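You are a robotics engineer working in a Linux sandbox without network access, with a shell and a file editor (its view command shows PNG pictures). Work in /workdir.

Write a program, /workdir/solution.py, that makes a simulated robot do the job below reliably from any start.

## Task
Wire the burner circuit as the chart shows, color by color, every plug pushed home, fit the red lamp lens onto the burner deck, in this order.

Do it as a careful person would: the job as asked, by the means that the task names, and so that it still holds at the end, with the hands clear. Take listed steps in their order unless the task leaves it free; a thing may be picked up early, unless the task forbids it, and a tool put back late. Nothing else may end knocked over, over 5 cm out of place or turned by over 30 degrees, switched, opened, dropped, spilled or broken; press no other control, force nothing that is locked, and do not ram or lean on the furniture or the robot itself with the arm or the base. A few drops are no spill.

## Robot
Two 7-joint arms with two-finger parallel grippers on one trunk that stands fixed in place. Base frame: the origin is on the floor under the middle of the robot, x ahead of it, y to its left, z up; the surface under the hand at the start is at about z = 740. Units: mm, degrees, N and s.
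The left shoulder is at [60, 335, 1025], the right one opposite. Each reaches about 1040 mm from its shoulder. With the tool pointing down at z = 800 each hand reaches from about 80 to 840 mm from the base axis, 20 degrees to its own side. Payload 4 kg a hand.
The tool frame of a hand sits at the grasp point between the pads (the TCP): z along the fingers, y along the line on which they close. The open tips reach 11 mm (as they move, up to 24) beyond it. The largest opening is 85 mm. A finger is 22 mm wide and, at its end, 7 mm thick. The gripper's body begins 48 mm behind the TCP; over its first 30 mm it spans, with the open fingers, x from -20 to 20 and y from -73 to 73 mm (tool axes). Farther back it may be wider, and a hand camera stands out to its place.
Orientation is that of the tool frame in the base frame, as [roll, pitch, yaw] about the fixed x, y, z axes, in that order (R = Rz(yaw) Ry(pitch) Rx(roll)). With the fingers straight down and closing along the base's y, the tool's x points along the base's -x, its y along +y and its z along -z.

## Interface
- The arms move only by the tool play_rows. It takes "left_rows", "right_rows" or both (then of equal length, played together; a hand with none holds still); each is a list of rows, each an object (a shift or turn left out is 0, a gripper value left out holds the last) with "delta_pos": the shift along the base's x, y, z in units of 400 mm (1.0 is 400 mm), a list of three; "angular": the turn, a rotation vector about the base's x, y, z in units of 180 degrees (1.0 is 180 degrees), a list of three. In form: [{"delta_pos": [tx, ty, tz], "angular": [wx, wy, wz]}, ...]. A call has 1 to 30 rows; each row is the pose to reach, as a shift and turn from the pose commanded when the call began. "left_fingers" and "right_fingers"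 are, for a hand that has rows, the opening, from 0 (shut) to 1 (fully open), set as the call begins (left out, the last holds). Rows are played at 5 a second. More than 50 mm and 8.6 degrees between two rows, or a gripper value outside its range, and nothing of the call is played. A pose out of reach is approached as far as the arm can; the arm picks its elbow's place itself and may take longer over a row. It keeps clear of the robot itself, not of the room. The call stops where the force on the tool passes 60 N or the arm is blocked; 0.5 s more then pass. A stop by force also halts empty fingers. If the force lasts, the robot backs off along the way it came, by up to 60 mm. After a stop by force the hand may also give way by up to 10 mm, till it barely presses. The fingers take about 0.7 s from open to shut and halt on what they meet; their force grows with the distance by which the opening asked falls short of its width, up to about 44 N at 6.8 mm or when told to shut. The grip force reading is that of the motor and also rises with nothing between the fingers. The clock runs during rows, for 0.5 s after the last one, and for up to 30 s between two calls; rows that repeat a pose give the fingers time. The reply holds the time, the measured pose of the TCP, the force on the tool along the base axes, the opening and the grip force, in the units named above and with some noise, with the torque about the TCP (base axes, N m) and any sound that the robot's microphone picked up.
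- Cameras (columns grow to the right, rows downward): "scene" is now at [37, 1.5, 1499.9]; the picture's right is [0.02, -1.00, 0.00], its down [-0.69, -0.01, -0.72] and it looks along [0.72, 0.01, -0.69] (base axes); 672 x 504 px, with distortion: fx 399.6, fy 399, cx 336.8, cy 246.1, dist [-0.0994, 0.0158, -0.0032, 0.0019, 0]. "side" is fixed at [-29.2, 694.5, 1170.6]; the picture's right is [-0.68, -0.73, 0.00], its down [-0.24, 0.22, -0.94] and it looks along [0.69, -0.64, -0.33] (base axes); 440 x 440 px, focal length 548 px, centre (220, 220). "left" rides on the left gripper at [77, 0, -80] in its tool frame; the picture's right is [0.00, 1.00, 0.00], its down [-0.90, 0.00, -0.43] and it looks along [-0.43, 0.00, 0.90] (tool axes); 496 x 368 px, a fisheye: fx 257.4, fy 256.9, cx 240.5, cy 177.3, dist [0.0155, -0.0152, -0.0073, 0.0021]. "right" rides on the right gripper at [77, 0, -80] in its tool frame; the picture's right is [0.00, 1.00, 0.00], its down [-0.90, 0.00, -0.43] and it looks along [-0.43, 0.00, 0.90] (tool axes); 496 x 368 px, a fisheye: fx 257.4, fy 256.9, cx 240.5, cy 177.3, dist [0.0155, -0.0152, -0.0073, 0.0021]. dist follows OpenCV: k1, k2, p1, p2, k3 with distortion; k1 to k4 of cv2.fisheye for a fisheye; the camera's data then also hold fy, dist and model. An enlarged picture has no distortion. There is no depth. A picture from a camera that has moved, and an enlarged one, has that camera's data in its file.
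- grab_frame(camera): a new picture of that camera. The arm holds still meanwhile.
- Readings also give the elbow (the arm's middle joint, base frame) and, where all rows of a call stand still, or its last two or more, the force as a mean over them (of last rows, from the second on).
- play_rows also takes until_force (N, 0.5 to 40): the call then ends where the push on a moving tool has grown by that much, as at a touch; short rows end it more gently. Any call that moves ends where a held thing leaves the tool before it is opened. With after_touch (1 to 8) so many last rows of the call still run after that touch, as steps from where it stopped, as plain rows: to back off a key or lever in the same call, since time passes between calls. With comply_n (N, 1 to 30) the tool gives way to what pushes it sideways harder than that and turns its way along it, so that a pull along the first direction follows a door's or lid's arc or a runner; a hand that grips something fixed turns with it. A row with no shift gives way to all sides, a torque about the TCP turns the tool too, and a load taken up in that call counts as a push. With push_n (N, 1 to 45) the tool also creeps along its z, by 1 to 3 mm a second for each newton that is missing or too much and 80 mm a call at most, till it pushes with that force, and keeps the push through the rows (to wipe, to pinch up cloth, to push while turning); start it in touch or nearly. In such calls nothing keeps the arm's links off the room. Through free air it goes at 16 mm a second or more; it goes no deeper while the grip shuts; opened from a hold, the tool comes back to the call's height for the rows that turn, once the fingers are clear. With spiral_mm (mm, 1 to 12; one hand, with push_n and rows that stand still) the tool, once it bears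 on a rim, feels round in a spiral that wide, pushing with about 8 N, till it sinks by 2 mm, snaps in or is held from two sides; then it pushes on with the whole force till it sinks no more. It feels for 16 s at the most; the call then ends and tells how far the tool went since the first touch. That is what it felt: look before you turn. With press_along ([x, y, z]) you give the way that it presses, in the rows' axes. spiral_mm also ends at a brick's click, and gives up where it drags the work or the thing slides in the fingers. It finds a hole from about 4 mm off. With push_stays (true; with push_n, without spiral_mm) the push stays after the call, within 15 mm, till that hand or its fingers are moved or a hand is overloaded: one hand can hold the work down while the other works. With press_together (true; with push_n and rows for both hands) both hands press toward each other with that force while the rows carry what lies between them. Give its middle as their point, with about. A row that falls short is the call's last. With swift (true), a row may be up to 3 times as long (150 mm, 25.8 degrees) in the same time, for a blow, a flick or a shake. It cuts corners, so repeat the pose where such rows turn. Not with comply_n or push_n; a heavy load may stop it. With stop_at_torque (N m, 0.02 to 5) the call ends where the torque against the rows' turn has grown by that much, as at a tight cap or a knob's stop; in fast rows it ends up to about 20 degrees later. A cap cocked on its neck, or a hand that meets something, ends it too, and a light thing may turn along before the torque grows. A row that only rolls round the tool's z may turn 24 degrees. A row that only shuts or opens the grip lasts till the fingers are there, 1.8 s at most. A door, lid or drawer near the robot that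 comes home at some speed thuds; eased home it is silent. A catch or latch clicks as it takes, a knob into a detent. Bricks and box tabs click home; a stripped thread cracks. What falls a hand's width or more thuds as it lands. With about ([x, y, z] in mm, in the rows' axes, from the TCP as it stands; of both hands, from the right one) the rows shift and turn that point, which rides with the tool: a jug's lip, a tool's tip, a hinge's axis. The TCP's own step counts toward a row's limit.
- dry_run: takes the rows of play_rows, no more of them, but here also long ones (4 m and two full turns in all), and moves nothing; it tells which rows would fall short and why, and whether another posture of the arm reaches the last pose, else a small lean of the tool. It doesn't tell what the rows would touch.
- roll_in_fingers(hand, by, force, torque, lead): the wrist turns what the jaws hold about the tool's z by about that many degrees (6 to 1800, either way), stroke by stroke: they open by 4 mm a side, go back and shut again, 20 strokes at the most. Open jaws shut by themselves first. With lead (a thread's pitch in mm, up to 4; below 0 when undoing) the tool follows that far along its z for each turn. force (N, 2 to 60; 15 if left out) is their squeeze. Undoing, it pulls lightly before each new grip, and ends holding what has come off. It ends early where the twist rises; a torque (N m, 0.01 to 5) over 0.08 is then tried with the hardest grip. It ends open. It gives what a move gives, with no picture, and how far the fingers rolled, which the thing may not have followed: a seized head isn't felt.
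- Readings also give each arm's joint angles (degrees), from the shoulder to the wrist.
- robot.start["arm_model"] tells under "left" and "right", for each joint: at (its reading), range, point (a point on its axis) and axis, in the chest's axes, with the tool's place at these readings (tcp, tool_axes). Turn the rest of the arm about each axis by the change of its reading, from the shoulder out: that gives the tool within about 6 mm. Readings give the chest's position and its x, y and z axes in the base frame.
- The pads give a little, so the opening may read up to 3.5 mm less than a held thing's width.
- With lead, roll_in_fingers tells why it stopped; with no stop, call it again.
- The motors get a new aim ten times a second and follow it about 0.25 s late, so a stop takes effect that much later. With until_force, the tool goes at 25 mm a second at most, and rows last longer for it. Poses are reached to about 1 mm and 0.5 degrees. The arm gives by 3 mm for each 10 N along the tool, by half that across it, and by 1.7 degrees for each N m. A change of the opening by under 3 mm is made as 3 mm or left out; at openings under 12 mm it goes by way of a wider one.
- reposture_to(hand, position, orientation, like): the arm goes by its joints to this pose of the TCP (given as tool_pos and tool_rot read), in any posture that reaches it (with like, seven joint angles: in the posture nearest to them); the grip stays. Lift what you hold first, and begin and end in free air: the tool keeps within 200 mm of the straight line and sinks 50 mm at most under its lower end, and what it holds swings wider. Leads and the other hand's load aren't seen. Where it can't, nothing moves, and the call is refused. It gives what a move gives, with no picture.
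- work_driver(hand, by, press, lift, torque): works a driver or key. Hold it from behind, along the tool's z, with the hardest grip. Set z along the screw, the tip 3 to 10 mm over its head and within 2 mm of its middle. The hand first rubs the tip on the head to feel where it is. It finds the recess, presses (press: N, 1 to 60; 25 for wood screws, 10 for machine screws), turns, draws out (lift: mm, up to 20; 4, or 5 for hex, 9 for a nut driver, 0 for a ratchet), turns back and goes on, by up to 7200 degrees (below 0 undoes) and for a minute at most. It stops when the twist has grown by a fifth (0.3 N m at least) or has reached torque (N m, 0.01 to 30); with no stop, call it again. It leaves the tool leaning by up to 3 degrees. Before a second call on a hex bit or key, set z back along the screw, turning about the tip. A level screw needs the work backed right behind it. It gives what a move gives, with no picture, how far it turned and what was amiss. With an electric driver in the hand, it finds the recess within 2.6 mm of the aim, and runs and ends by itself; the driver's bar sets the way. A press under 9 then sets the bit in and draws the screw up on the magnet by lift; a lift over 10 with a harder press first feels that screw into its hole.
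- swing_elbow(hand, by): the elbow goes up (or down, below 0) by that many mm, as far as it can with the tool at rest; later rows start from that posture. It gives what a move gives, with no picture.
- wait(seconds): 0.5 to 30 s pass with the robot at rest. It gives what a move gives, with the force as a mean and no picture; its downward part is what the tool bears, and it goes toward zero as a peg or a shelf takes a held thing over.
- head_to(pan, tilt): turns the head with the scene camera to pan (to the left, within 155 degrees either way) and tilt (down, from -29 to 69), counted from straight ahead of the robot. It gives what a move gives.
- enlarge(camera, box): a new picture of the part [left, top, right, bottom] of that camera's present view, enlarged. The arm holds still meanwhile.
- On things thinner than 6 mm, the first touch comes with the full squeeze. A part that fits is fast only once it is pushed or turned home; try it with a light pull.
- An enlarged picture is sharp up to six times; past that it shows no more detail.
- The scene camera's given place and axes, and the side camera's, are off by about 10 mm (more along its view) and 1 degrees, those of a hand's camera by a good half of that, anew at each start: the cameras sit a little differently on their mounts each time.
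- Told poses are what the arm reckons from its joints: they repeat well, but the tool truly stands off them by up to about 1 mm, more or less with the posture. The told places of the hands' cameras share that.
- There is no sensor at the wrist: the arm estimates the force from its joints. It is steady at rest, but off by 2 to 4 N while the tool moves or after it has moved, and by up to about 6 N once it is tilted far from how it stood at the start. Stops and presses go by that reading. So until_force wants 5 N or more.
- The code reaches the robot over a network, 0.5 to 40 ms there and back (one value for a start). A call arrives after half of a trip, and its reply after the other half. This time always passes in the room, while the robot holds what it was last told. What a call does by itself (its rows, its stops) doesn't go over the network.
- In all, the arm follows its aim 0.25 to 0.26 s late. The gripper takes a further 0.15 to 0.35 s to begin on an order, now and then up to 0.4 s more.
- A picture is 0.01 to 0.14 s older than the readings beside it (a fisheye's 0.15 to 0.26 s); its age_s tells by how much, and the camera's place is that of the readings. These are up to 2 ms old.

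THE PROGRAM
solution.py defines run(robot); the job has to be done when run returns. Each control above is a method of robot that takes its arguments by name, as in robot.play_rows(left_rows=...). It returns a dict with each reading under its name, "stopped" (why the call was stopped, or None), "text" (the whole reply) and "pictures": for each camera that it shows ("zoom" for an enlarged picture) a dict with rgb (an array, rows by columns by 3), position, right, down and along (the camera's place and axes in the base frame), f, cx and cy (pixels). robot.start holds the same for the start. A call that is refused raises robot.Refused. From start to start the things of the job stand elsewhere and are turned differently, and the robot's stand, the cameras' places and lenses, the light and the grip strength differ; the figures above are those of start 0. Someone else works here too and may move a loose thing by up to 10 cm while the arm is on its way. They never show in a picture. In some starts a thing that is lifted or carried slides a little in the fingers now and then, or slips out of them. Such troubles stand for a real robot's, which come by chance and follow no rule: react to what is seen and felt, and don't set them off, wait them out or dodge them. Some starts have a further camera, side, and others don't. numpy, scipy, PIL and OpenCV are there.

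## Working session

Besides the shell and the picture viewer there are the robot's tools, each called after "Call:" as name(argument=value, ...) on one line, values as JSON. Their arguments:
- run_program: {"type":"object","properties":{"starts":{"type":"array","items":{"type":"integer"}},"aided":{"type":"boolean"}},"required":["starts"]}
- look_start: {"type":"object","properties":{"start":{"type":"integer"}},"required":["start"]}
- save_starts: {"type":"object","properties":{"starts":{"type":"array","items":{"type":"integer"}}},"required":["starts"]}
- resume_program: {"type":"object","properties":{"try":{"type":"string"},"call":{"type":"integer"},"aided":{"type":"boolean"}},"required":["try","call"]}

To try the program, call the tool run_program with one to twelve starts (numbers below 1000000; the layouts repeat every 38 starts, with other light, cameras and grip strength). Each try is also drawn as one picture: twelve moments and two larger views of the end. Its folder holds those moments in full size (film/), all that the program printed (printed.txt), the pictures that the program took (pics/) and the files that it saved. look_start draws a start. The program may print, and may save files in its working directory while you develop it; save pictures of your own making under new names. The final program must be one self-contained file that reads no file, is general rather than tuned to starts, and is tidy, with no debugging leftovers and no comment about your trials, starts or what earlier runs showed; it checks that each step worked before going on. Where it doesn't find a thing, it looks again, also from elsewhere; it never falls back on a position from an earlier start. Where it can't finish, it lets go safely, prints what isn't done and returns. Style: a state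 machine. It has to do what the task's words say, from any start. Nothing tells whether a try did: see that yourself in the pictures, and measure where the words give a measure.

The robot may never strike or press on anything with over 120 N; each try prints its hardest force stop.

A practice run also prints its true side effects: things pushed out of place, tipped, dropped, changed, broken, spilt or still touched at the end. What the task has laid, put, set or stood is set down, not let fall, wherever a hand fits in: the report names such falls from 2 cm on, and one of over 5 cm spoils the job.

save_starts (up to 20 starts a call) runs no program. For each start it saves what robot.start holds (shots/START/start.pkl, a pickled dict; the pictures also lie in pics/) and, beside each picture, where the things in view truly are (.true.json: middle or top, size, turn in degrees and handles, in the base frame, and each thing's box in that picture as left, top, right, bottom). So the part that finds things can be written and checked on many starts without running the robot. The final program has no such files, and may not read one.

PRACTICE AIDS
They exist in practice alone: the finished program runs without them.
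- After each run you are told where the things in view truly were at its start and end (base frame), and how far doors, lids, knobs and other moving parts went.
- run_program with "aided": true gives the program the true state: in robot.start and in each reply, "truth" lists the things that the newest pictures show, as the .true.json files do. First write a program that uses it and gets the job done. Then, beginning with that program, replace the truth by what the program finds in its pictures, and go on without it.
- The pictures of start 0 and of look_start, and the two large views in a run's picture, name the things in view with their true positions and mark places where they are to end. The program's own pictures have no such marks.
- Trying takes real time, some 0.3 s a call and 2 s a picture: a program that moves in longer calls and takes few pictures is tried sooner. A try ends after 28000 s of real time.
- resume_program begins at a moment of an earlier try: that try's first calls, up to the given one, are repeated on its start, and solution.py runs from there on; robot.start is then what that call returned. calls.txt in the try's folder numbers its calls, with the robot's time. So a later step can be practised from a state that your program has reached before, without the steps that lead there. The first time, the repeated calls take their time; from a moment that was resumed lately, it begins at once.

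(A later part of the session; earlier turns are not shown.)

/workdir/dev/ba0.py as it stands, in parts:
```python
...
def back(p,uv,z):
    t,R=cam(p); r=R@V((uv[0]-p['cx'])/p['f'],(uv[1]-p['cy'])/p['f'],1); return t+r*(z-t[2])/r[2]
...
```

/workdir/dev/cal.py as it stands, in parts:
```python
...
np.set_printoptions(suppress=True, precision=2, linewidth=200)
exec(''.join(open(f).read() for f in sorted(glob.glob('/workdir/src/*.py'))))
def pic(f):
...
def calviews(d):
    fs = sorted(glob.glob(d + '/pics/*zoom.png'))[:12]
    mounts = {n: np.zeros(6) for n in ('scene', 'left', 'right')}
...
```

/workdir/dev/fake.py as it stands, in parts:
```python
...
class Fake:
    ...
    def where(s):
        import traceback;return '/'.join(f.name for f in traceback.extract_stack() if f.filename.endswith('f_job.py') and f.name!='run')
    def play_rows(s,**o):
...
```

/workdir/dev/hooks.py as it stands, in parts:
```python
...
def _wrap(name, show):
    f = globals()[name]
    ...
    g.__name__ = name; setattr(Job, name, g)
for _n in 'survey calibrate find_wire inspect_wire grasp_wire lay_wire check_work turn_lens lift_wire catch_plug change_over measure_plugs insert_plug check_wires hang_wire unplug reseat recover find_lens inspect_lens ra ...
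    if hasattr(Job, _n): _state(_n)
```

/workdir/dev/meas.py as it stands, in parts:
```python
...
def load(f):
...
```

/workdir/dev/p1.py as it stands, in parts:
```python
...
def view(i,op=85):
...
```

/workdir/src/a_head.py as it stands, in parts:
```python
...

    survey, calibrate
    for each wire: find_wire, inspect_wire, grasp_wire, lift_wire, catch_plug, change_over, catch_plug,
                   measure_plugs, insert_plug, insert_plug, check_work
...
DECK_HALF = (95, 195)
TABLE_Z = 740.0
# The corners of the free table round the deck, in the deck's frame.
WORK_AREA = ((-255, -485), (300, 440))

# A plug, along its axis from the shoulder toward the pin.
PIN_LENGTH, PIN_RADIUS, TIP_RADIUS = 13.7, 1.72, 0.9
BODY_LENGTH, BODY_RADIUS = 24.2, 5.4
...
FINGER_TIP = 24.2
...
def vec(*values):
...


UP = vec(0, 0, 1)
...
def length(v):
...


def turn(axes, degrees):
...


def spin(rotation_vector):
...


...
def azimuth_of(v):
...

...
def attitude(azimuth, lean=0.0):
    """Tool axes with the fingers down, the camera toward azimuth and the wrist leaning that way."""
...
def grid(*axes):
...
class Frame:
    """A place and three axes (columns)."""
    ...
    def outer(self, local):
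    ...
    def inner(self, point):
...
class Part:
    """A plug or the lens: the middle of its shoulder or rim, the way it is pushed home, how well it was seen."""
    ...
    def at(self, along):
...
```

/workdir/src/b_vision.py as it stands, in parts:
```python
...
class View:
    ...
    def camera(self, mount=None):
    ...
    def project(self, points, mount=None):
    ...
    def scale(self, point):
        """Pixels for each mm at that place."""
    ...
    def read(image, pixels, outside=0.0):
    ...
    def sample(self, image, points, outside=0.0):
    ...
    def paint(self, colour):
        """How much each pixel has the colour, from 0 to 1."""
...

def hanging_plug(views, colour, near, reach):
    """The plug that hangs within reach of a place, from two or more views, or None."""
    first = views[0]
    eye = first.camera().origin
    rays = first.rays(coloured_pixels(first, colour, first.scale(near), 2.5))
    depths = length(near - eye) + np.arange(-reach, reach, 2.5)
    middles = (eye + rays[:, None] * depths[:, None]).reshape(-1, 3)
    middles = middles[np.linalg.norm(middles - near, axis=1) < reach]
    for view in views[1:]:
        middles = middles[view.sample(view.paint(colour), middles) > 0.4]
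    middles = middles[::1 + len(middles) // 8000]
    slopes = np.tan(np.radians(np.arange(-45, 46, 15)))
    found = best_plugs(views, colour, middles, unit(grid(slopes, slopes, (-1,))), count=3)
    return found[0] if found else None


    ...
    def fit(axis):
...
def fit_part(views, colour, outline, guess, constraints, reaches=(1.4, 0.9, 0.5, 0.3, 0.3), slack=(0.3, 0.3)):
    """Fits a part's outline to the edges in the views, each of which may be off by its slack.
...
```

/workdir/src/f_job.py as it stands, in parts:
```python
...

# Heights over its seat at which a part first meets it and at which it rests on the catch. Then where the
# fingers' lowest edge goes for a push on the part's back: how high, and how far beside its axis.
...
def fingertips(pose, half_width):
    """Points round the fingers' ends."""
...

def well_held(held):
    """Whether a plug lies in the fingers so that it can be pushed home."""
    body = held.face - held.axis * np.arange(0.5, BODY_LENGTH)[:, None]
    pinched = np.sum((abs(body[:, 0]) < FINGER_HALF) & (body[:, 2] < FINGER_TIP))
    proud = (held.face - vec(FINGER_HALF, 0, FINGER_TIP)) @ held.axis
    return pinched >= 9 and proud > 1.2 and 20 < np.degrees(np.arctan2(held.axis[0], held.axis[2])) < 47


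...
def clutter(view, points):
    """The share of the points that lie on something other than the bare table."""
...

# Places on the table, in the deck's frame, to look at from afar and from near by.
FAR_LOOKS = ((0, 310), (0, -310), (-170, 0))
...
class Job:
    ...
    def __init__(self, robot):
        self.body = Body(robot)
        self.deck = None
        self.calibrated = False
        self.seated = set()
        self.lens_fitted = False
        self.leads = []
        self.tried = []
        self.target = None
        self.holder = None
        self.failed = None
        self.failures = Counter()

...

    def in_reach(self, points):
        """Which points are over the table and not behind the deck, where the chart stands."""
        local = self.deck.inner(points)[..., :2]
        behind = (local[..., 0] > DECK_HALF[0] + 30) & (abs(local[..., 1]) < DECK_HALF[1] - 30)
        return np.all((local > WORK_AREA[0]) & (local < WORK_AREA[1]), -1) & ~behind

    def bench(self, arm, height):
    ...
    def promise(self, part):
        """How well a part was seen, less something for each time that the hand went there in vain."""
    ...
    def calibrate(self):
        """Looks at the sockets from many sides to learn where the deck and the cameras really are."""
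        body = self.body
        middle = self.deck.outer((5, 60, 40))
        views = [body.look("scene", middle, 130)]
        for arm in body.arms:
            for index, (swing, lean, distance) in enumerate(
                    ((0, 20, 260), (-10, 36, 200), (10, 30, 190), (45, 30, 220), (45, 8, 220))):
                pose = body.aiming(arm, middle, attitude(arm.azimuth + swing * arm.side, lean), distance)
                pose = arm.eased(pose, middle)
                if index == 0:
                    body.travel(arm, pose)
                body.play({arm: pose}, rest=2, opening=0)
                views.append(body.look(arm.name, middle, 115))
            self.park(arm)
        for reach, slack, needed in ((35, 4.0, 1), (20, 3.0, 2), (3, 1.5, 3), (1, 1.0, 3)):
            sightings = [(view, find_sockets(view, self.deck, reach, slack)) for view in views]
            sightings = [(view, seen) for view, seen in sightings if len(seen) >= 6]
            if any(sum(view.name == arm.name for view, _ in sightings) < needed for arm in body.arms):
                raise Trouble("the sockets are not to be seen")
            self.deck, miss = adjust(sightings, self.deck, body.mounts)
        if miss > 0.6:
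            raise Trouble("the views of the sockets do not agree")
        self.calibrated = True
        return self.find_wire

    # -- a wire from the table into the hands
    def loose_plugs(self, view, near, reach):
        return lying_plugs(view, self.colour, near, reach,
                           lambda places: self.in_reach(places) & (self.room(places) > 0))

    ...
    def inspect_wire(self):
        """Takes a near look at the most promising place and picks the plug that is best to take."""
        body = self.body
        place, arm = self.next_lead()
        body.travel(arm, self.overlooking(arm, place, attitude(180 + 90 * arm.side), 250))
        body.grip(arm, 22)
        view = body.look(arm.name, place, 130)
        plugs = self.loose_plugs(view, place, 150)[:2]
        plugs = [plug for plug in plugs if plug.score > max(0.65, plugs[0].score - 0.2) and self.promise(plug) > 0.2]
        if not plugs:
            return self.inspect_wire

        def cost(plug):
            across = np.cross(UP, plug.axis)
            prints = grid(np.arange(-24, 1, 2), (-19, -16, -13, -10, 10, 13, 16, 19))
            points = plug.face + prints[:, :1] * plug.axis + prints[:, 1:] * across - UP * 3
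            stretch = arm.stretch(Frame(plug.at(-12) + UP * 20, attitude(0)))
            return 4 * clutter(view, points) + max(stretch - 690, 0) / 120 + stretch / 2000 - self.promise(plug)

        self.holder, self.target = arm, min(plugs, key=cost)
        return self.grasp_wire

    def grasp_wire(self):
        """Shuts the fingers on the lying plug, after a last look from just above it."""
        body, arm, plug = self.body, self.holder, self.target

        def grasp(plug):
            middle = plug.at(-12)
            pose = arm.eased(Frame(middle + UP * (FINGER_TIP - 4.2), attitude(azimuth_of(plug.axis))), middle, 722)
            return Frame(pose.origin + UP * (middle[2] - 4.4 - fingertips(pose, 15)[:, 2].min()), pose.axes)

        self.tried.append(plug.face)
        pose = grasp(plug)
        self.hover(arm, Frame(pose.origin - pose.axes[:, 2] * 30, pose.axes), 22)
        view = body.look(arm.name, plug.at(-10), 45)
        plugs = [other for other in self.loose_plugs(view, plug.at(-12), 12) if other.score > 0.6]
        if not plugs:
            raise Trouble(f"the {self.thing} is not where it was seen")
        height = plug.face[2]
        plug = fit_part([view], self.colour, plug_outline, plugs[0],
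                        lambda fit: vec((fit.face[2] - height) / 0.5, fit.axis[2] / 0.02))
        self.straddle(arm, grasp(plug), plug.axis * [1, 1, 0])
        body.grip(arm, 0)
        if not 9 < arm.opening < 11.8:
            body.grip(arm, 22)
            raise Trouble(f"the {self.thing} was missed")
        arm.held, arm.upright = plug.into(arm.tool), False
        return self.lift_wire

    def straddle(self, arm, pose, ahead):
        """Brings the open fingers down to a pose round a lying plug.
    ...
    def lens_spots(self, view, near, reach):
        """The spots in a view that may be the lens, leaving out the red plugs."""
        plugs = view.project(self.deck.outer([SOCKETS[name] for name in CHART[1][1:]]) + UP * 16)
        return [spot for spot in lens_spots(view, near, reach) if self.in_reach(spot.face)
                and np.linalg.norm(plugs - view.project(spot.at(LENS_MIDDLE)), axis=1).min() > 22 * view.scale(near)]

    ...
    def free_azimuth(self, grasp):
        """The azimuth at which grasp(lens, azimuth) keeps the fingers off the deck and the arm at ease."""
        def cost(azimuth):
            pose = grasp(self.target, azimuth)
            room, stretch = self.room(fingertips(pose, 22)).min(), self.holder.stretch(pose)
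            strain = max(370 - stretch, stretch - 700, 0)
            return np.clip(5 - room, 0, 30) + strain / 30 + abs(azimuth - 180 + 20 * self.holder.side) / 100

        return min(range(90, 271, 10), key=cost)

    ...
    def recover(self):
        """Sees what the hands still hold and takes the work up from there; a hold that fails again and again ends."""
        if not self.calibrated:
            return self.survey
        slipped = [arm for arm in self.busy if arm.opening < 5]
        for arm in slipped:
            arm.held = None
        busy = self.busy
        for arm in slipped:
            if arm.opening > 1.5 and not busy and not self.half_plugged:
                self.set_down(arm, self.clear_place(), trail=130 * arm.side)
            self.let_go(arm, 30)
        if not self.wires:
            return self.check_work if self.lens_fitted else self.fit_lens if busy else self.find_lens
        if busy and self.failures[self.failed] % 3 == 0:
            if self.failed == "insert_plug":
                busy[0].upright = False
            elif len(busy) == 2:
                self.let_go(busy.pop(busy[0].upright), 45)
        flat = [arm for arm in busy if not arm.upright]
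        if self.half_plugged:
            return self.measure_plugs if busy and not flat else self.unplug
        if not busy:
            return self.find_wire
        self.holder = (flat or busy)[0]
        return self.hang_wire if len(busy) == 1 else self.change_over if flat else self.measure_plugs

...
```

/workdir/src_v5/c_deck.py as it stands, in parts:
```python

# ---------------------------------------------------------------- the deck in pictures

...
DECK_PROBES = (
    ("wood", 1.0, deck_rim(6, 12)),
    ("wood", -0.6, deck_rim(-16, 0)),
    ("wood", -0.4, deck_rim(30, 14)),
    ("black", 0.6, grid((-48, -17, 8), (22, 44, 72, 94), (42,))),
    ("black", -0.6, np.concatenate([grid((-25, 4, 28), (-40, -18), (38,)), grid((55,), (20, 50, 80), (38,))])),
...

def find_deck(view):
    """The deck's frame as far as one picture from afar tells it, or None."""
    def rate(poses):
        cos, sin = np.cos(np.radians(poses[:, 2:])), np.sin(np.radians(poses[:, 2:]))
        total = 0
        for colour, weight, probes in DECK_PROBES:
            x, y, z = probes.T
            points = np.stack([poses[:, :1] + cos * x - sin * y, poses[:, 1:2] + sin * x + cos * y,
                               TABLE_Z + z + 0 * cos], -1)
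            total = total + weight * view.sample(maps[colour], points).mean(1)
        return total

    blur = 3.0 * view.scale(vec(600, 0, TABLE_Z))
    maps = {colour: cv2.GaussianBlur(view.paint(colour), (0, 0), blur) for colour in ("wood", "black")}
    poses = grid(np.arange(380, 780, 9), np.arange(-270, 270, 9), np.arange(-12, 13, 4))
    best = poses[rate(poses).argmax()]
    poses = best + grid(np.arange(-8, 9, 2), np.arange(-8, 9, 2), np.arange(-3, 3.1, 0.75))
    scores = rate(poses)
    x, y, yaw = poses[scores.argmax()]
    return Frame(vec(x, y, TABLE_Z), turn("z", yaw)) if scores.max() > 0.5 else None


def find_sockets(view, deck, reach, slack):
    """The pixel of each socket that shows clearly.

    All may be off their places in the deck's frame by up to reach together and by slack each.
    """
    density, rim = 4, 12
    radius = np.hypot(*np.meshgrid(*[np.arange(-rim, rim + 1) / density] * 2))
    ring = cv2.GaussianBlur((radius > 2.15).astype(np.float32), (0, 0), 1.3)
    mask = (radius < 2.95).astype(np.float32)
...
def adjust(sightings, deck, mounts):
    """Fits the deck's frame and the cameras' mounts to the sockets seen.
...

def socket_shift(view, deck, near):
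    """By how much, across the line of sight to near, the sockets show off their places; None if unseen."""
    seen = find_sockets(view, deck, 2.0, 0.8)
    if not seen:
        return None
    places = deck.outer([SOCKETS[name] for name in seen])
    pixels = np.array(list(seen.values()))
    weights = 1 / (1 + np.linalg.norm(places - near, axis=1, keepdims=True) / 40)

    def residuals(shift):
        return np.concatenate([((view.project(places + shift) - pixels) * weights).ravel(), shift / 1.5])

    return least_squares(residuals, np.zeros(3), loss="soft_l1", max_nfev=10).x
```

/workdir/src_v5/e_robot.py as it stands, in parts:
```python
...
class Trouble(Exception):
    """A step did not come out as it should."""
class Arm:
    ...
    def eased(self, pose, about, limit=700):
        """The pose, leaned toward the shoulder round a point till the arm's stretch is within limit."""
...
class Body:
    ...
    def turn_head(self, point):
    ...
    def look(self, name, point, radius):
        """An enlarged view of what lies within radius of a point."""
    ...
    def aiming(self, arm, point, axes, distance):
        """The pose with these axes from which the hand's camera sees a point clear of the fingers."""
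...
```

```bash
cd /workdir && cat > dev/ed.py <<'EOF'
def sub(path, old, new):
    path = '/workdir/src/' + path
    s = open(path).read(); assert s.count(old) == 1, (path, old, s.count(old)); open(path, 'w').write(s.replace(old, new))
A, B, C, E, J = 'a_head.py', 'b_vision.py', 'c_deck.py', 'e_robot.py', 'f_job.py'
EOF
python - <<'EOF'
exec(open('/workdir/dev/ed.py').read())
sub(A, '''WORK_AREA = ((-255, -485), (300, 440))
''', '''WORK_AREA = ((-255, -485), (300, 440))
# The board with the chart, which stands behind the deck and leans back.
CHART_HALF_WIDTH, CHART_HEIGHT, CHART_LEAN = 210, 297, 29
''')
sub(A, "    survey, calibrate\n", "    survey, calibrate, locate_chart\n")
s = open('/workdir/src/c_deck.py').read()
a, b = s.index('def find_deck(view):'), s.index('def find_sockets(')
s = s[:a] + '''def search_table(view, probes, poses):
    """The frame on the table, at or near one of the poses (x, y, yaw), in which the probes score best, and the score.

    Each of the probes is an image, its weight and the points at which it is read.
    """
    def rate(poses):
        cos, sin = np.cos(np.radians(poses[:, 2:])), np.sin(np.radians(poses[:, 2:]))
        total = 0
        for image, weight, local in probes:
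            x, y, z = local.T
            points = np.stack([poses[:, :1] + cos * x - sin * y, poses[:, 1:2] + sin * x + cos * y,
                               TABLE_Z + z + 0 * cos], -1)
            total = total + weight * view.sample(image, points).mean(1)
        return total

    poses = poses[rate(poses).argmax()] + grid(np.arange(-8, 9, 2), np.arange(-8, 9, 2), np.arange(-3, 3.1, 0.75))
    scores = rate(poses)
    x, y, yaw = poses[scores.argmax()]
    return Frame(vec(x, y, TABLE_Z), turn("z", yaw)), scores.max()


def find_deck(view):
    """The deck's frame as far as one picture from afar tells it, or None."""
    blur = 3.0 * view.scale(vec(600, 0, TABLE_Z))
    maps = {colour: cv2.GaussianBlur(view.paint(colour), (0, 0), blur) for colour in ("wood", "black")}
    deck, score = search_table(view, [(maps[colour], weight, points) for colour, weight, points in DECK_PROBES],
                               grid(np.arange(380, 780, 9), np.arange(-270, 270, 9), np.arange(-12, 13, 4)))
    return deck if score > 0.5 else None


def find_chart(view, deck):
    """The chart's frame, from its white margin: the middle of its foot, x into it and z up along it."""
    def margin(inset):
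        half = CHART_HALF_WIDTH - inset
        return np.concatenate([grid((0,), np.linspace(-half, half, 15), (inset,)),
                               grid((0,), (-half, half), np.linspace(15, 135, 6))]) @ lean.T

    lean = turn("y", CHART_LEAN)
    light = cv2.GaussianBlur(np.log1p(view.rgb.min(2)), (0, 0), 1.5 * view.scale(deck.origin))
    poses = grid(np.arange(90, 300, 6), np.arange(-200, 201, 8), np.arange(-24, 25, 2.5)) + [*deck.origin[:2], 0]
    foot, _ = search_table(view, [(light, 1, margin(6)), (light, -1, margin(-7))], poses)
    return Frame(foot.origin, foot.axes @ lean)


''' + s[b:]
s = s.replace('the deck in pictures', 'the deck and the chart in pictures')
open('/workdir/src/c_deck.py', 'w').write(s)

sub(B, '''def hanging_plug(views''', '''def fit_lying(view, colour, plug):
    """A lying plug fitted to its outline; the score is the mean of its own and that of the fit."""
    fitted = fit_part([view], colour, plug_outline, plug,
                      lambda fit: vec((fit.face[2] - plug.face[2]) / 0.5, fit.axis[2] / 0.02))
    return Part(fitted.face, fitted.axis, (plug.score + fitted.score) / 2)


def hanging_plug(views''')

sub(J, '''        self.deck = None
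        self.calibrated = False
''', '''        self.deck = None
        self.chart = None
''')
sub(J, '''    def in_reach(self, points):
        """Which points are over the table and not behind the deck, where the chart stands."""
        local = self.deck.inner(points)[..., :2]
        behind = (local[..., 0] > DECK_HALF[0] + 30) & (abs(local[..., 1]) < DECK_HALF[1] - 30)
        return np.all((local > WORK_AREA[0]) & (local < WORK_AREA[1]), -1) & ~behind
''', '''    def on_table(self, view, points):
        """Which points are over the free table and not hidden from a view by the chart."""
        local, eye = self.chart.inner(points), self.chart.inner(view.camera().origin)
        crossing = local + (eye - local) * local[..., :1] / np.maximum(local[..., :1] - eye[0], 1)
        hidden = (local[..., 0] > -5) & (abs(crossing[..., 1]) < CHART_HALF_WIDTH + 8)
        local = self.deck.inner(points)[..., :2]
        return np.all((local > WORK_AREA[0]) & (local < WORK_AREA[1]), -1) & ~hidden

    def cramped(self, pose, half_width):
        """By how many mm the fingers in a pose at the table lack room at the deck, and the hand at the chart."""
        hand = self.chart.inner(np.concatenate([fingertips(pose, half_width), pose.outer(HAND_CORNERS)]))
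        rooms = vec(self.room(fingertips(pose, half_width)).min() - 3,
                    np.maximum(-hand[:, 0], abs(hand[:, 1]) - CHART_HALF_WIDTH).min() - 10)
        return float(np.clip(-rooms, 0, 30).sum())
''')
sub(J, '''# Heights over its seat''', '''# The corners of the gripper's body and of its camera, in the tool's frame.
HAND_CORNERS = np.concatenate([grid((-25, 25), (-52, 52), (-48,)), grid((-45, 105), (-30, 30), (-70, -110))])

# Heights over its seat''')
sub(J, '''        for reach, slack, needed in ((35, 4.0, 1), (20, 3.0, 2), (3, 1.5, 3), (1, 1.0, 3)):
            sightings = [(view, find_sockets(view, self.deck, reach, slack)) for view in views]
            sightings = [(view, seen) for view, seen in sightings if len(seen) >= 6]
            if any(sum(view.name == arm.name for view, _ in sightings) < needed for arm in body.arms):
                raise Trouble("the sockets are not to be seen")
            self.deck, miss = adjust(sightings, self.deck, body.mounts)
        if miss > 0.6:
            raise Trouble("the views of the sockets do not agree")
        self.calibrated = True
        return self.find_wire
''', '''        self.deck = match_views(views, self.deck, body.mounts)
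        if self.deck is None:
            raise Trouble("the views of the sockets do not agree")
        return self.locate_chart

    def locate_chart(self):
        """Finds the chart, so that the hands keep off it and its drawings are not taken for parts."""
        middle = self.deck.outer((150, 0, 50))
        self.body.turn_head(middle)
        self.chart = find_chart(self.body.look("scene", middle, 420), self.deck)
        return self.find_wire
''')
sub(J, '''        views = [body.look("scene", middle, 130)]
        for arm in body.arms:
            for index, (swing, lean, distance) in enumerate(
                    ((0, 20, 260), (-10, 36, 200), (10, 30, 190), (45, 30, 220), (45, 8, 220))):
                pose = body.aiming(arm, middle, attitude(arm.azimuth + swing * arm.side, lean), distance)
                pose = arm.eased(pose, middle)
''', '''        views = [body.look("scene", middle, 130)]
        change = (0, 12, 24)[self.failures["calibrate"] % 3]
        for arm in body.arms:
            for index, (swing, lean, distance) in enumerate(SOCKET_LOOKS):
                axes = attitude(arm.azimuth + (swing + change) * arm.side, lean)
                pose = arm.eased(body.aiming(arm, middle, axes, distance + change), middle)
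''')
sub(J, '''# Places on the table, in the deck's frame, to look at''', '''# Looks of a hand at the sockets: by how much it is swung inward, how far it leans, how far off it is.
SOCKET_LOOKS = ((0, 20, 260), (-10, 36, 200), (10, 30, 190), (45, 30, 220), (45, 8, 220))
# Places on the table, in the deck's frame, to look at''')
sub(J, '''        if not self.calibrated:
            return self.survey
''', '''        if self.chart is None:
            return self.survey
''')
sub(C, '''def socket_shift(view''', '''def match_views(views, deck, mounts):
    """The deck's frame on which the views agree, found in ever finer rounds; or None. The mounts are set in place."""
    for reach, slack, least in ((75, 5.0, 6), (25, 4.0, 6), (4, 2.0, 5), (1, 1.0, 5)):
        sightings = [(view, find_sockets(view, deck, reach, slack)) for view in views]
        sightings = [(view, seen) for view, seen in sightings if len(seen) >= least]
        if not sightings:
            return None
        deck, miss = adjust(sightings, deck, mounts)
    counts = Counter(view.name for view, _ in sightings)
    return deck if miss < 0.6 and min(counts["left"], counts["right"]) >= 3 else None


def socket_shift(view''')
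sub(J, '''                           lambda places: self.in_reach(places) & (self.room(places) > 0))''',
       '''                           lambda places: self.on_table(view, places) & (self.room(places) > 0))''')
sub(J, "if self.in_reach(spot.face)", "if self.on_table(view, spot.face)")
sub(J, '''        plugs = self.loose_plugs(view, place, 150)[:2]
        plugs = [plug for plug in plugs if plug.score > max(0.65, plugs[0].score - 0.2) and self.promise(plug) > 0.2]
        if not plugs:
            return self.inspect_wire

        def cost(plug):
            across = np.cross(UP, plug.axis)
            prints = grid(np.arange(-24, 1, 2), (-19, -16, -13, -10, 10, 13, 16, 19))
            points = plug.face + prints[:, :1] * plug.axis + prints[:, 1:] * across - UP * 3
            stretch = arm.stretch(Frame(plug.at(-12) + UP * 20, attitude(0)))
            return 4 * clutter(view, points) + max(stretch - 690, 0) / 120 + stretch / 2000 - self.promise(plug)
''', '''        plugs = self.loose_plugs(view, place, 150)[:4]
        for plug in plugs:
            plug.score = fit_lying(view, self.colour, plug).score
        least = max([0.6] + [plug.score - 0.2 for plug in plugs])
        plugs = [plug for plug in plugs if plug.score > least and self.promise(plug) > 0.2]
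        if not plugs:
            return self.inspect_wire

        def cost(plug):
            across = np.cross(UP, plug.axis)
            prints = grid(np.arange(-24, 1, 2), (-19, -16, -13, -10, 10, 13, 16, 19))
            points = plug.face + prints[:, :1] * plug.axis + prints[:, 1:] * across - UP * 3
            stretch = arm.stretch(Frame(plug.at(-12) + UP * 20, attitude(0)))
            return (4 * clutter(view, points) + self.cramped(picking(arm, plug), 24) / 12
                    + max(stretch - 690, 0) / 120 + stretch / 2000 - 2 * self.promise(plug))
''')
sub(J, '''        body, arm, plug = self.body, self.holder, self.target

        def grasp(plug):
            middle = plug.at(-12)
            pose = arm.eased(Frame(middle + UP * (FINGER_TIP - 4.2), attitude(azimuth_of(plug.axis))), middle, 722)
            return Frame(pose.origin + UP * (middle[2] - 4.4 - fingertips(pose, 15)[:, 2].min()), pose.axes)

        self.tried.append(plug.face)
        pose = grasp(plug)
''', '''        body, arm, plug = self.body, self.holder, self.target
        self.tried.append(plug.face)
        pose = picking(arm, plug)
''')
sub(J, '''        height = plug.face[2]
        plug = fit_part([view], self.colour, plug_outline, plugs[0],
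                        lambda fit: vec((fit.face[2] - height) / 0.5, fit.axis[2] / 0.02))
        self.straddle(arm, grasp(plug), plug.axis * [1, 1, 0])
''', '''        plug = fit_lying(view, self.colour, plugs[0])
        self.straddle(arm, picking(arm, plug), plug.axis * [1, 1, 0])
''')
sub(J, '''def well_held(held):''', '''def picking(arm, plug):
    """The tool pose in which the fingers stand on either side of a lying plug, just over the table."""
    middle = plug.at(-12)
    pose = arm.eased(Frame(middle + UP * (FINGER_TIP - 4.2), attitude(azimuth_of(plug.axis))), middle, 722)
    return Frame(pose.origin + UP * (middle[2] - 4.4 - fingertips(pose, 15)[:, 2].min()), pose.axes)


def well_held(held):''')
sub(J, '''        """The azimuth at which grasp(lens, azimuth) keeps the fingers off the deck and the arm at ease."""
        def cost(azimuth):
            pose = grasp(self.target, azimuth)
            room, stretch = self.room(fingertips(pose, 22)).min(), self.holder.stretch(pose)
            strain = max(370 - stretch, stretch - 700, 0)
            return np.clip(5 - room, 0, 30) + strain / 30 + abs(azimuth - 180 + 20 * self.holder.side) / 100
''', '''        """The azimuth at which grasp(lens, azimuth) leaves the hand room and the arm at ease."""
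        def cost(azimuth):
            pose = grasp(self.target, azimuth)
            stretch = self.holder.stretch(pose)
            strain = max(370 - stretch, stretch - 700, 0)
            return self.cramped(pose, 24) + strain / 30 + abs(azimuth - 180 + 20 * self.holder.side) / 100
''')
EOF
sed -i "s/'survey calibrate find_wire/'survey calibrate locate_chart find_wire/" dev/hooks.py
cat >> dev/hooks.py <<'EOF'
_wrap('find_chart', lambda r, v, d: (d.inner(r.origin), round((azimuth_of(r.axes[:, 0]) + 180) % 360 - 180, 1)))
EOF
./build.sh; grep -n "calibrated\|in_reach\|CHART_HEIGHT" src/*.py; awk 'length>120{print FILENAME": "FNR": "length}' src/*.py
```

```text
src/a_head.py:55:CHART_HALF_WIDTH, CHART_HEIGHT, CHART_LEAN = 210, 297, 29
```

```bash
cd /workdir && sed -i 's/^CHART_HALF_WIDTH, CHART_HEIGHT, CHART_LEAN = 210, 297, 29/CHART_HALF_WIDTH, CHART_LEAN = 210, 29/' src/a_head.py && cat > dev/cal2.py <<'EOF'
exec(open('/workdir/dev/cal.py').read().split("if __name__")[0])
import time, pickle
part = int(sys.argv[1]); rng = np.random.default_rng(part)
ds = sorted(glob.glob('/workdir/runs/03[45]_start*') + glob.glob('/workdir/runs/029_start*'))[part::2]
ims = []
for d in ds:
    views, mounts = calviews(d); t = time.process_time()
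    rough = find_deck(views[0]); deck = match_views(views[1:], rough, mounts)
    s = f'{d[-14:]} {time.process_time() - t:.0f}s {rough.origin} {deck and deck.origin}'
    if deck is None: print(s); continue
    chart = find_chart(views[0], deck); s += f' chart {deck.inner(chart.origin).round()}'
    I = views[0].rgb[..., ::-1].astype(np.uint8).copy()
    cv2.polylines(I, [views[0].project(chart.outer([(0, 210, 200), (0, 210, 0), (0, -210, 0), (0, -210, 200)])).round().astype(np.int32)], False, (0, 0, 255), 1)
    ims.append(cv2.resize(I[:260, 60:612], (318, 150), interpolation=cv2.INTER_AREA))
    true = [v.camera() for v in views]; res = []
    for k in range(2):
        errs = {n: rng.normal(0, 1, 6) * vec(5, 5, 12, .5, .6, .55) * (2.0 if n == 'scene' else 1.2) for n in mounts}
        for n in mounts: mounts[n][:] = 0
        for v, c in zip(views, true): v.told = Frame(c.outer(errs[v.name][:3]), c.axes @ spin(errs[v.name][3:]))
        r = find_deck(views[0]); dd = r and match_views(views[1:], r, mounts)
        res.append(f'{r and round(length(r.origin - deck.origin))}->{dd and round(length(dd.origin - deck.origin), 1)}')
    print(s, res, flush=True)
pickle.dump(ims, open(f'/tmp/ch{part}.pkl', 'wb'))
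EOF
(OMP_NUM_THREADS=1 timeout 570 python dev/cal2.py 0 > /tmp/c0.txt 2>&1 & OMP_NUM_THREADS=1 timeout 570 python dev/cal2.py 1 > /tmp/c1.txt 2>&1; wait); cat /tmp/c0.txt /tmp/c1.txt; python - <<'EOF'
import pickle,cv2,numpy as np
ims=pickle.load(open('/tmp/ch0.pkl','rb'))+pickle.load(open('/tmp/ch1.pkl','rb'))
while len(ims)%4: ims.append(ims[0]*0)
cv2.imwrite('/workdir/view/a.png',np.vstack([np.hstack(ims[i:i+4]) for i in range(0,len(ims),4)]))
EOF
```

```text
ns/029_start18 13s [610.  56. 740.] [598.53  44.38 738.36] chart [160.  74.   2.] ['8->0.2', '16->0.1']
ns/029_start22 14s [607.  38. 740.] [598.08  45.13 738.31] chart [206. 108.   2.] ['44->0.1', '36->None']
ns/029_start26 13s [657.  -2. 740.] [647.69  -5.16 738.92] chart [ 202. -126.    1.] ['29->0.1', '41->0.4']
ns/029_start33 13s [596.  56. 740.] [598.35  44.91 738.79] chart [200. -30.   1.] ['25->None', '45->0.3']
ns/034_start48 13s [641.  -5. 740.] [647.91  -4.92 739.35] chart [226. -66.   1.] ['18->0.2', '5->0.1']
ns/034_start50 14s [585.  49. 740.] [598.03  45.42 739.5 ] chart [118.  12.   1.] ['13->0.1', '43->0.2']
ns/034_start53 14s [672. -13. 740.] [648.15  -5.18 737.9 ] chart [ 166. -130.    2.] ['69->0.2', '84->0.4']
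ns/034_start60 14s [601.  50. 740.] [597.85  44.82 739.7 ] chart [206. 108.   0.] ['25->0.5', '45->0.2']
035_start10001 13s [648. 106. 740.] [647.86  94.69 740.44] chart [162. -12.  -0.] ['41->0.2', '16->0.3']
/035_start2033 14s [636.  54. 740.] [597.93  45.85 739.52] chart [226. -34.   0.] ['16->0.4', '38->0.4']
/035_start4019 14s [603. -61. 740.] [598.06 -55.4  738.02] chart [156. 140.   2.] ['46->0.1', '51->0.1']
/035_start6003 13s [681. 101. 740.] [648.03  94.85 739.03] chart [188. -10.   1.] ['24->0.5', '16->0.4']
/035_start8015 14s [598.  52. 740.] [597.34  44.81 737.46] chart [160. 144.   3.] ['28->0.0', '15->0.2']
ns/029_start20 13s [639. -13. 740.] [648.43  -4.85 739.17] chart [208.  -8.   1.] ['49->0.0', '20->0.3']
ns/029_start24 13s [553.  43. 740.] [547.74  45.17 739.73] chart [218. -63.   0.] ['35->0.1', '15->0.2']
ns/029_start28 13s [612.  61. 740.] [598.14  45.3  740.04] chart [228.  90.  -0.] ['16->0.1', '31->0.3']
ns/029_start34 13s [616. -13. 740.] [648.15  -5.28 739.41] chart [170. -89.   1.] ['13->0.3', '30->0.2']
ns/034_start49 13s [582. -67. 740.] [597.91 -55.1  738.68] chart [152. -98.   1.] ['17->0.6', '32->0.2']
ns/034_start51 13s [627. -11. 740.] [647.97  -4.35 739.11] chart [222.  72.   1.] ['54->0.2', '53->0.1']
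ns/034_start54 14s [639.  16. 740.] [648.56  -5.36 740.93] chart [214. -38.  -1.] ['11->0.1', '21->0.2']
ns/034_start62 13s [540.  58. 740.] [548.46  45.59 739.65] chart [218. -62.   0.] ['13->0.2', '62->0.4']
/035_start1005 13s [627.  -4. 740.] [647.83  -4.63 738.22] chart [226.  36.   2.] ['18->0.2', '19->0.2']
/035_start3063 13s [610. -41. 740.] [598.65 -54.3  739.3 ] chart [198. 138.   1.] ['16->0.6', '20->0.2']
/035_start5010 13s [634.  20. 740.] [648.3   -4.07 738.57] chart [174.  67.   1.] ['19->0.3', '25->0.2']
/035_start7000 13s [497.  52. 740.] [497.69  45.51 739.33] chart [ 158. -120.    1.] ['28->0.5', '27->0.2']
/035_start9042 14s [637. -99. 740.] [ 647.61 -104.81  739.01] chart [188.  16.   1.] ['35->0.1', '13->0.3']
```

View /workdir/view/a.png

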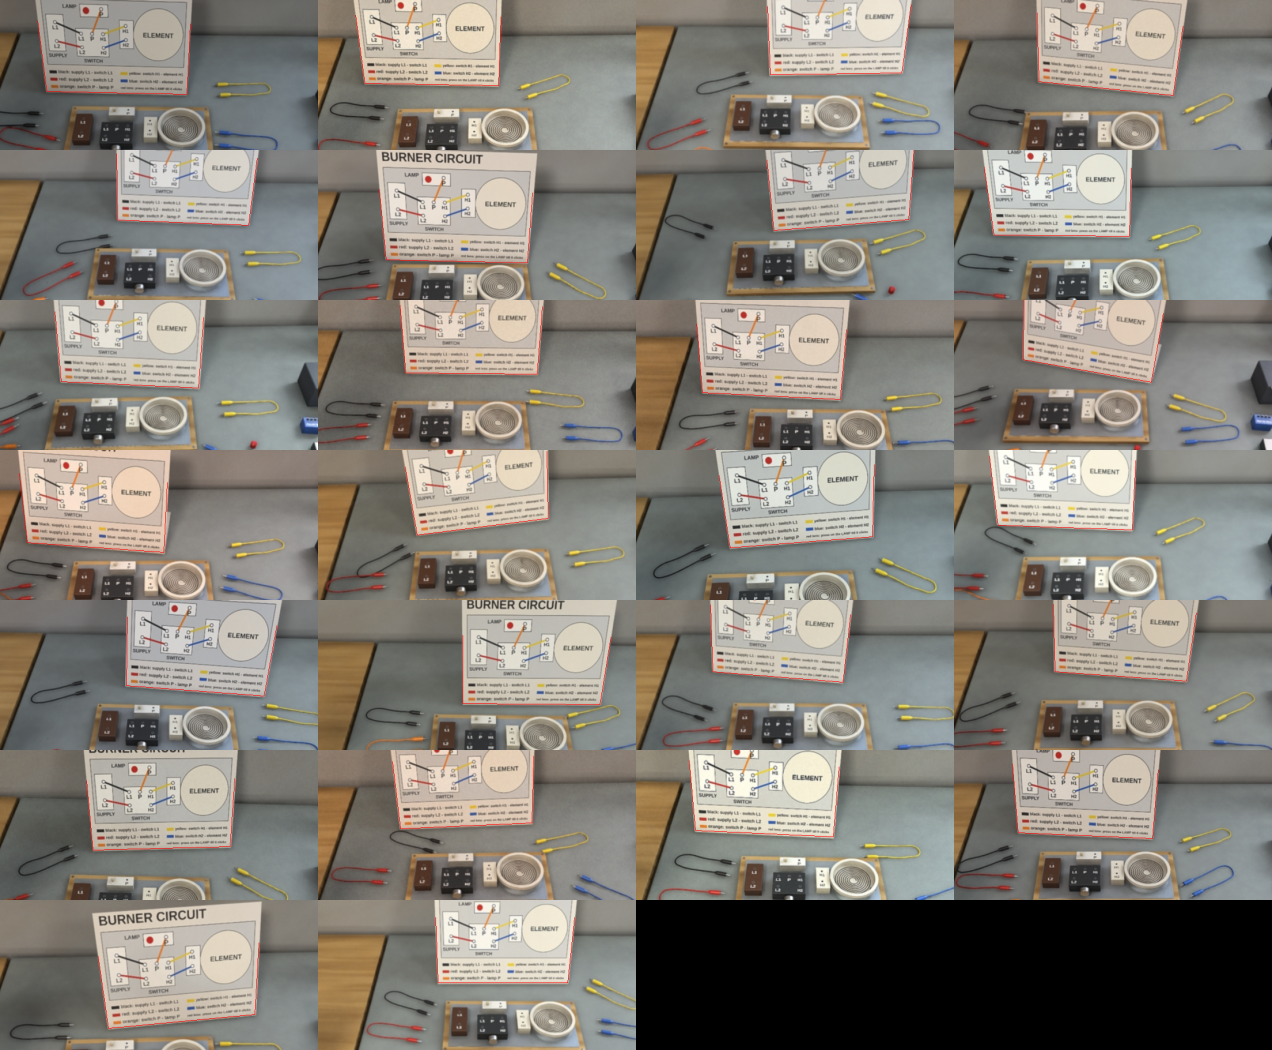

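```bash
cd /workdir && cat > dev/cal3.py <<'EOF'
exec(open('/workdir/dev/cal.py').read().split("if __name__")[0])
rng = np.random.default_rng(0)
ds = sorted(glob.glob('/workdir/runs/03[45]_start*') + glob.glob('/workdir/runs/029_start*'))[0::2]
_adj = adjust
for i, d in enumerate(ds[:4]):
    E = [{n: rng.normal(0, 1, 6) * vec(5, 5, 12, .5, .6, .55) * (2.0 if n == 'scene' else 1.2) for n in ('scene', 'left', 'right')} for k in range(2)]
    if i != int(sys.argv[1]): continue
    errs = E[int(sys.argv[2])]; print(d, errs)
    views, mounts = calviews(d); deck = match_views(views[1:], find_deck(views[0]), mounts)
    true = [v.camera() for v in views]
    for n in mounts: mounts[n][:] = 0
    for v, c in zip(views, true): v.told = Frame(c.outer(errs[v.name][:3]), c.axes @ spin(errs[v.name][3:]))
    def adjust(s, dk, m):
        r = _adj(s, dk, m); print([(v.name[0], len(x)) for v, x in s], r[0].origin, azimuth_of(r[0].axes[:, 0]), r[1]); return r
    r = find_deck(views[0]); print(r.origin, azimuth_of(r.axes[:, 0])); print(match_views(views[1:], r, mounts))
EOF
(python dev/cal3.py 1 1 > /tmp/c0.txt & python dev/cal3.py 3 0 > /tmp/c1.txt; wait); cat /tmp/c0.txt /tmp/c1.txt
```

```text
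/workdir/runs/029_start22 {'scene': array([-12.88,   3.95,  10.32,   0.7 ,  -1.42,  -0.73]), 'left': array([-2.62, -7.02, 25.05, -0.3 ,  0.24, -0.17]), 'right': array([ 9.5 ,  7.92,  9.12, -1.32,  0.04,  0.45])}
[603.  81. 740.] 0.7500000000000001
[('s', 10), ('r', 10), ('r', 7), ('r', 10), ('r', 10)] [597.95  44.86 738.33] 359.85528770906797 0.034059647826893524
[('s', 10), ('r', 10), ('r', 6), ('r', 10), ('r', 10)] [597.95  44.85 738.33] 359.8664465725953 0.031087069086794372
[('s', 10), ('r', 10), ('r', 5), ('r', 6), ('r', 10), ('r', 10)] [597.81  44.78 738.44] 359.90866296158754 0.03151837359462206
[('s', 10), ('r', 10), ('r', 5), ('r', 7), ('r', 10), ('r', 10)] [597.81  44.8  738.44] 359.9090025174542 0.030913511141164918
None
/workdir/runs/029_start33 {'scene': array([-22.5 ,   3.86, -13.96,   0.11,  -0.09,   0.22]), 'left': array([ 4.17, -4.55, 20.46,  0.44,  0.61,  0.77]), 'right': array([ 4.73,  5.06,  1.09, -0.86, -0.1 , -0.51])}
[594.  70. 740.] 359.25
[('s', 10), ('r', 10), ('r', 9), ('r', 9), ('r', 10), ('r', 10)] [598.4   44.62 739.01] 359.9069513881382 0.033633390748974534
[('s', 10), ('r', 10), ('r', 8), ('r', 9), ('r', 10), ('r', 10)] [598.39  44.6  739.02] 359.9073437662366 0.03525596785996754
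[('s', 10), ('r', 10), ('r', 8), ('r', 9), ('r', 10), ('r', 10)] [598.39  44.6  739.01] 359.90603589310047 0.03479656052121527
[('s', 10), ('r', 10), ('r', 8), ('r', 9), ('r', 10), ('r', 10)] [598.39  44.6  739.02] 359.90600997650927 0.03482116383219136
None
```

```bash
cd /workdir && python - <<'EOF'
exec(open('/workdir/dev/ed.py').read())
sub(C, '''    for reach, slack, least in ((75, 5.0, 6), (25, 4.0, 6), (4, 2.0, 5), (1, 1.0, 5)):
        sightings = [(view, find_sockets(view, deck, reach, slack)) for view in views]
        sightings = [(view, seen) for view, seen in sightings if len(seen) >= least]
''', '''    def sockets(view):
        decks = [Frame(deck.origin + view.told.axes[:, 2] * depth, deck.axes) for depth in depths]
        return max((find_sockets(view, shifted, reach, slack) for shifted in decks), key=len)

    for reach, slack, depths in ((75, 5.0, (0,)), (25, 4.0, (0, -16, 16)), (4, 2.0, (0,)), (1, 1.0, (0,))):
        sightings = [(view, seen) for view, seen in zip(views, map(sockets, views)) if len(seen) >= 6]
''')
EOF
(python dev/cal3.py 1 1 > /tmp/c0.txt & python dev/cal3.py 3 0 > /tmp/c1.txt; wait); tail -qn 5 /tmp/c0.txt /tmp/c1.txt | cut -c1-200; sed -n 1,200p dev/fake.py
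```

```text
[('s', 10), ('l', 10), ('l', 8), ('l', 10), ('l', 10), ('l', 10), ('r', 10), ('r', 7), ('r', 10), ('r', 10)] [598.23  45.19 738.09] 0.10564394210670419 0.03652320504028239
[('s', 10), ('l', 10), ('l', 8), ('l', 10), ('l', 10), ('l', 10), ('r', 10), ('r', 7), ('r', 10), ('r', 10)] [598.22  45.18 738.09] 0.10733447316464138 0.03713889512310686
Frame(origin=array([598.22,  45.18, 738.09]), axes=array([[ 1., -0.,  0.],
       [ 0.,  1.,  0.],
       [ 0.,  0.,  1.]]))
[('s', 10), ('l', 10), ('l', 8), ('l', 10), ('l', 10), ('l', 10), ('r', 10), ('r', 8), ('r', 9), ('r', 10), ('r', 10)] [598.24  44.96 738.68] 359.9774484538761 0.03526808123881153
[('s', 10), ('l', 10), ('l', 8), ('l', 10), ('l', 10), ('l', 10), ('r', 10), ('r', 8), ('r', 9), ('r', 10), ('r', 10)] [598.24  44.95 738.69] 359.97779481301416 0.03610449751730016
Frame(origin=array([598.24,  44.95, 738.69]), axes=array([[ 1.,  0.,  0.],
       [-0.,  1.,  0.],
       [ 0.,  0.,  1.]]))
# offline kinematic rehearsal: the arms only, with a least-motion controller
exec(open('/workdir/dev/lib.py').read())
from collections import Counter
def rot(h,deg):
    a=np.radians(deg);K=np.array([[0,-h[2],h[1]],[h[2],0,-h[0]],[-h[1],h[0],0]]);return np.eye(3)+np.sin(a)*K+(1-np.cos(a))*K@K
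class Kin:
    def __init__(s,st,n):
        m=st['arm_model'][n];s.q0=vec(*m['at']);s.q=s.q0.copy();s.P=np.array(m['point'])+st['chest position'];s.H=unit(np.array(m['axis'],float))
        s.T=Frame(vec(*m['tcp'])+st['chest position'],np.array(m['tool_axes'],float).T);s.lim=np.array(m['range'],float).T;s.w=85.
    def fk(s,q):
        A,t,P,H=np.eye(3),np.zeros(3),[],[]
        for p,h,d in zip(s.P,s.H,q-s.q0):
            R=rot(h,d);P.append(A@p+t);H.append(A@h);t,A=t+A@(p-R@p),A@R
        return Frame(A@s.T.origin+t,A@s.T.axes),np.array(P),np.array(H)
    def go(s,pose,q=None,it=12):
        q=s.q.copy() if q is None else q
        for _ in range(it):
            T,P,H=s.fk(q);e=np.concatenate([(pose.origin-T.origin)/300,Rotation.from_matrix(pose.axes@T.axes.T).as_rotvec()])
            if abs(e).max()<1e-3:break
            J=np.vstack([np.cross(H,T.origin-P).T/300,H.T])
            for k in range(3):
                d=np.degrees(J.T@np.linalg.solve(J@J.T+1e-4*np.eye(6),e)); bad=((q>=s.lim[1])&(d>0))|((q<=s.lim[0])&(d<0))
                if not bad.any():break
                J[:,bad]=0
            q=np.clip(q+d*min(1,8/max(abs(d).max(),1e-9)),*s.lim)
        s.q=q;T=s.fk(q)[0];return length(T.origin-pose.origin),abs(T.axes-pose.axes).max()
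class Fake:
    class Refused(Exception):pass
    def __init__(s,st):s.start=st;s.k={n:Kin(st,n) for n in('left','right')};s.ev=[];s.n=Counter();s.job=None;s.low=1e9
    def rep(s,**x):
        r={'stopped':None,**x}
        for n,k in s.k.items():
            T,P,H=k.fk(k.q);r.update({n+'_tool_pos':T.origin,n+'_tool_rot':Rotation.from_matrix(T.axes).as_euler('xyz',degrees=True),n+'_ft_force':[0,0,0],n+'_grip_width':k.w,n+'_joint angles':k.q.copy(),n+'_elbow':P[3]}); s.low=min(s.low,P[3][2])
        return r
    def where(s):
        import traceback;return '/'.join(f.name for f in traceback.extract_stack() if f.filename.endswith('f_job.py') and f.name!='run')
    def play_rows(s,**o):
        s.n['play']+=1
        ns=[n for n in s.k if n+'_rows' in o];T0={n:s.k[n].fk(s.k[n].q)[0] for n in ns};x={}
        for n in ns:
            if n+'_fingers' in o:s.k[n].w=max(o[n+'_fingers']*85,10.5 if s.job.wires else 15.8)
        last=None
        for i in range(len(o[ns[0]+'_rows'])):
            for n in ns:
                r=o[n+'_rows'][i];P=Frame(T0[n].origin+vec(*r['delta_pos'])*400,spin(vec(*r['angular'])*180)@T0[n].axes)
                if i==0 and (length(r['delta_pos'])*400>50 or length(r['angular'])*180>8.6):raise s.Refused('long')
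                d,a=s.k[n].go(P);q=s.k[n].q
                if d>4 or a>.05:x[n+' out of reach']=1;s.ev.append((s.where(),n,'short',P.origin.round().tolist(),q.round().tolist()))
                elif min(q[1],q[5])<5:s.ev.append((s.where(),n,'singular',P.origin.round().tolist(),q.round().tolist()))
            if x:break
        if 'push_n' in o:x['heard']='snap'
        return s.rep(**x)
    def reposture_to(s,hand,position,orientation,like):
        s.n['repo']+=1;k=s.k[hand];old=k.q;P=Frame(vec(*position),turn('xyz',orientation));d,a=k.go(P,np.clip(like,*k.lim),40)
        if d>2 or a>.03:s.ev.append((s.where(),hand,'refused',P.origin.round().tolist(),k.q.round().tolist()));k.q=old;raise s.Refused('no')
        return s.rep()
    def swing_elbow(s,hand,by):
        s.n['swing']+=1;k=s.k[hand];T,P,H=k.fk(k.q);z=P[3][2]+by
        for _ in range(80):
            T1,P,H=k.fk(k.q);J=np.vstack([np.cross(H,T1.origin-P).T/300,H.T]);v=np.linalg.svd(J)[2][-1];g=(np.cross(H,P[3]-P)[:3,2]@v[:3])
            if (z-P[3][2])*np.sign(by)<4:break
            q=k.q+3*v*np.sign(g*by)
            if (q>k.lim[1]).any() or (q<k.lim[0]).any():break
            k.go(T,q)
        return s.rep()
    def wait(s,seconds):return s.rep()
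def rehearse(start,seed,move=0):
    rng=np.random.default_rng(seed);st=pickle.load(open(f'/workdir/shots/{start}/start.pkl','rb'))
    th=json.load(open(f'/workdir/shots/{start}/pics/000_scene.true.json'))['things']
    for c in('left','right','side'):
        try: th=th+[t for t in json.load(open(f'/workdir/shots/{start}/pics/000_{c}.true.json'))['things'] if all(length(vec(*t['centre'])-u['centre'])>1 for u in th)]
        except FileNotFoundError: pass
    F=Fake(st);J=Job(F);F.job=J;B=J.body;G=globals()
    c=[t for t in th if t['name']=='burner deck'][0]['centre'];deck=Frame(vec(c[0],c[1],740),np.eye(3))
    class V:
        name='x'
    B.look=lambda *a:V();B.turn_head=lambda *a:None
    G['find_deck']=lambda v:deck;G['find_sockets']=lambda *a:{};G['socket_shift']=lambda *a:None;G['fit_part']=lambda v,c,o,g,*a:g;G['clutter']=lambda *a:0
    def calibrate():
        middle=deck.outer((5,60,40))
        for arm in B.arms:
            for i,(sw,lean,d) in enumerate(((0,20,260),(-10,36,200),(10,30,190),(45,30,220),(45,8,220))):
                pose=arm.eased(B.aiming(arm,middle,attitude(arm.azimuth+sw*arm.side,lean),d),middle)
                if i==0:B.travel(arm,pose)
                B.play({arm:pose})
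            J.park(arm)
        J.calibrated=True;return J.find_wire
    J.calibrate=calibrate
    cache={}
    def plugs(*a):
        if J.colour not in cache:
            T=[t for t in th if t['name']==J.colour+' bullet plug'];off=rng.uniform(-1,1,3)*[move,move,0]
            cache[J.colour]=[Part(vec(*t['centre'])+off,heading(t['yaw']+rng.choice([0,180]) if not move and 'yaw' in t else rng.uniform(0,360)),.9) for t in T] or [Part(deck.outer((0,300,5)),heading(0.),.9)]
        return cache[J.colour]
    J.loose_plugs=plugs
    while True:
        lp=deck.outer((rng.uniform(-230,200),rng.uniform(-430,400),0))
        if J.__class__.room(type('o',(),{'deck':deck}),lp)>15 and not(lp[0]>deck.origin[0]+100 and abs(lp[1]-deck.origin[1])<200):break
    lens=Part(lp,-UP,.9);J.lens_spots=lambda *a:[lens];G['resting_lens']=lambda *a:lens
    hang={}
    def await_hanging(arm,near,reach):
        if reach>50:hang[0]=Part(near+rng.uniform(-1,1,3)*[35,35,25]-UP*12,unit(-UP+np.tan(np.radians(rng.uniform(0,22)))*heading(rng.uniform(0,360))),.9)
        return hang[0]
    J.await_hanging=await_hanging;J.measure_held=lambda arm:None;J.check_unmoved=lambda *a:None
    def push_home(arm,seat,fit):B.move({arm:arm.shifted(-UP*(fit.entry+2))})
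    J.push_home=push_home
    def check_work():
        for arm in B.arms:J.stand_aside(arm)
        J.failures.clear();J.tried=[];return J.find_wire if J.wires else J.finish if J.lens_fitted else J.find_lens
    J.check_work=check_work
    J.run();return F
if __name__=='__main__':
    a,b,move=map(int,sys.argv[1:4]);C=Counter();ex={}
    for s in range(a,b):
        F=rehearse(s%38,s,move)
        for e in {e[:3]:e for e in F.ev}.values():C[e[:3]]+=1;ex[e[:3]]=(s,)+e[3:]
    print(F.n,F.low)
    for k,v in C.most_common():print(v,k,ex[k])
```

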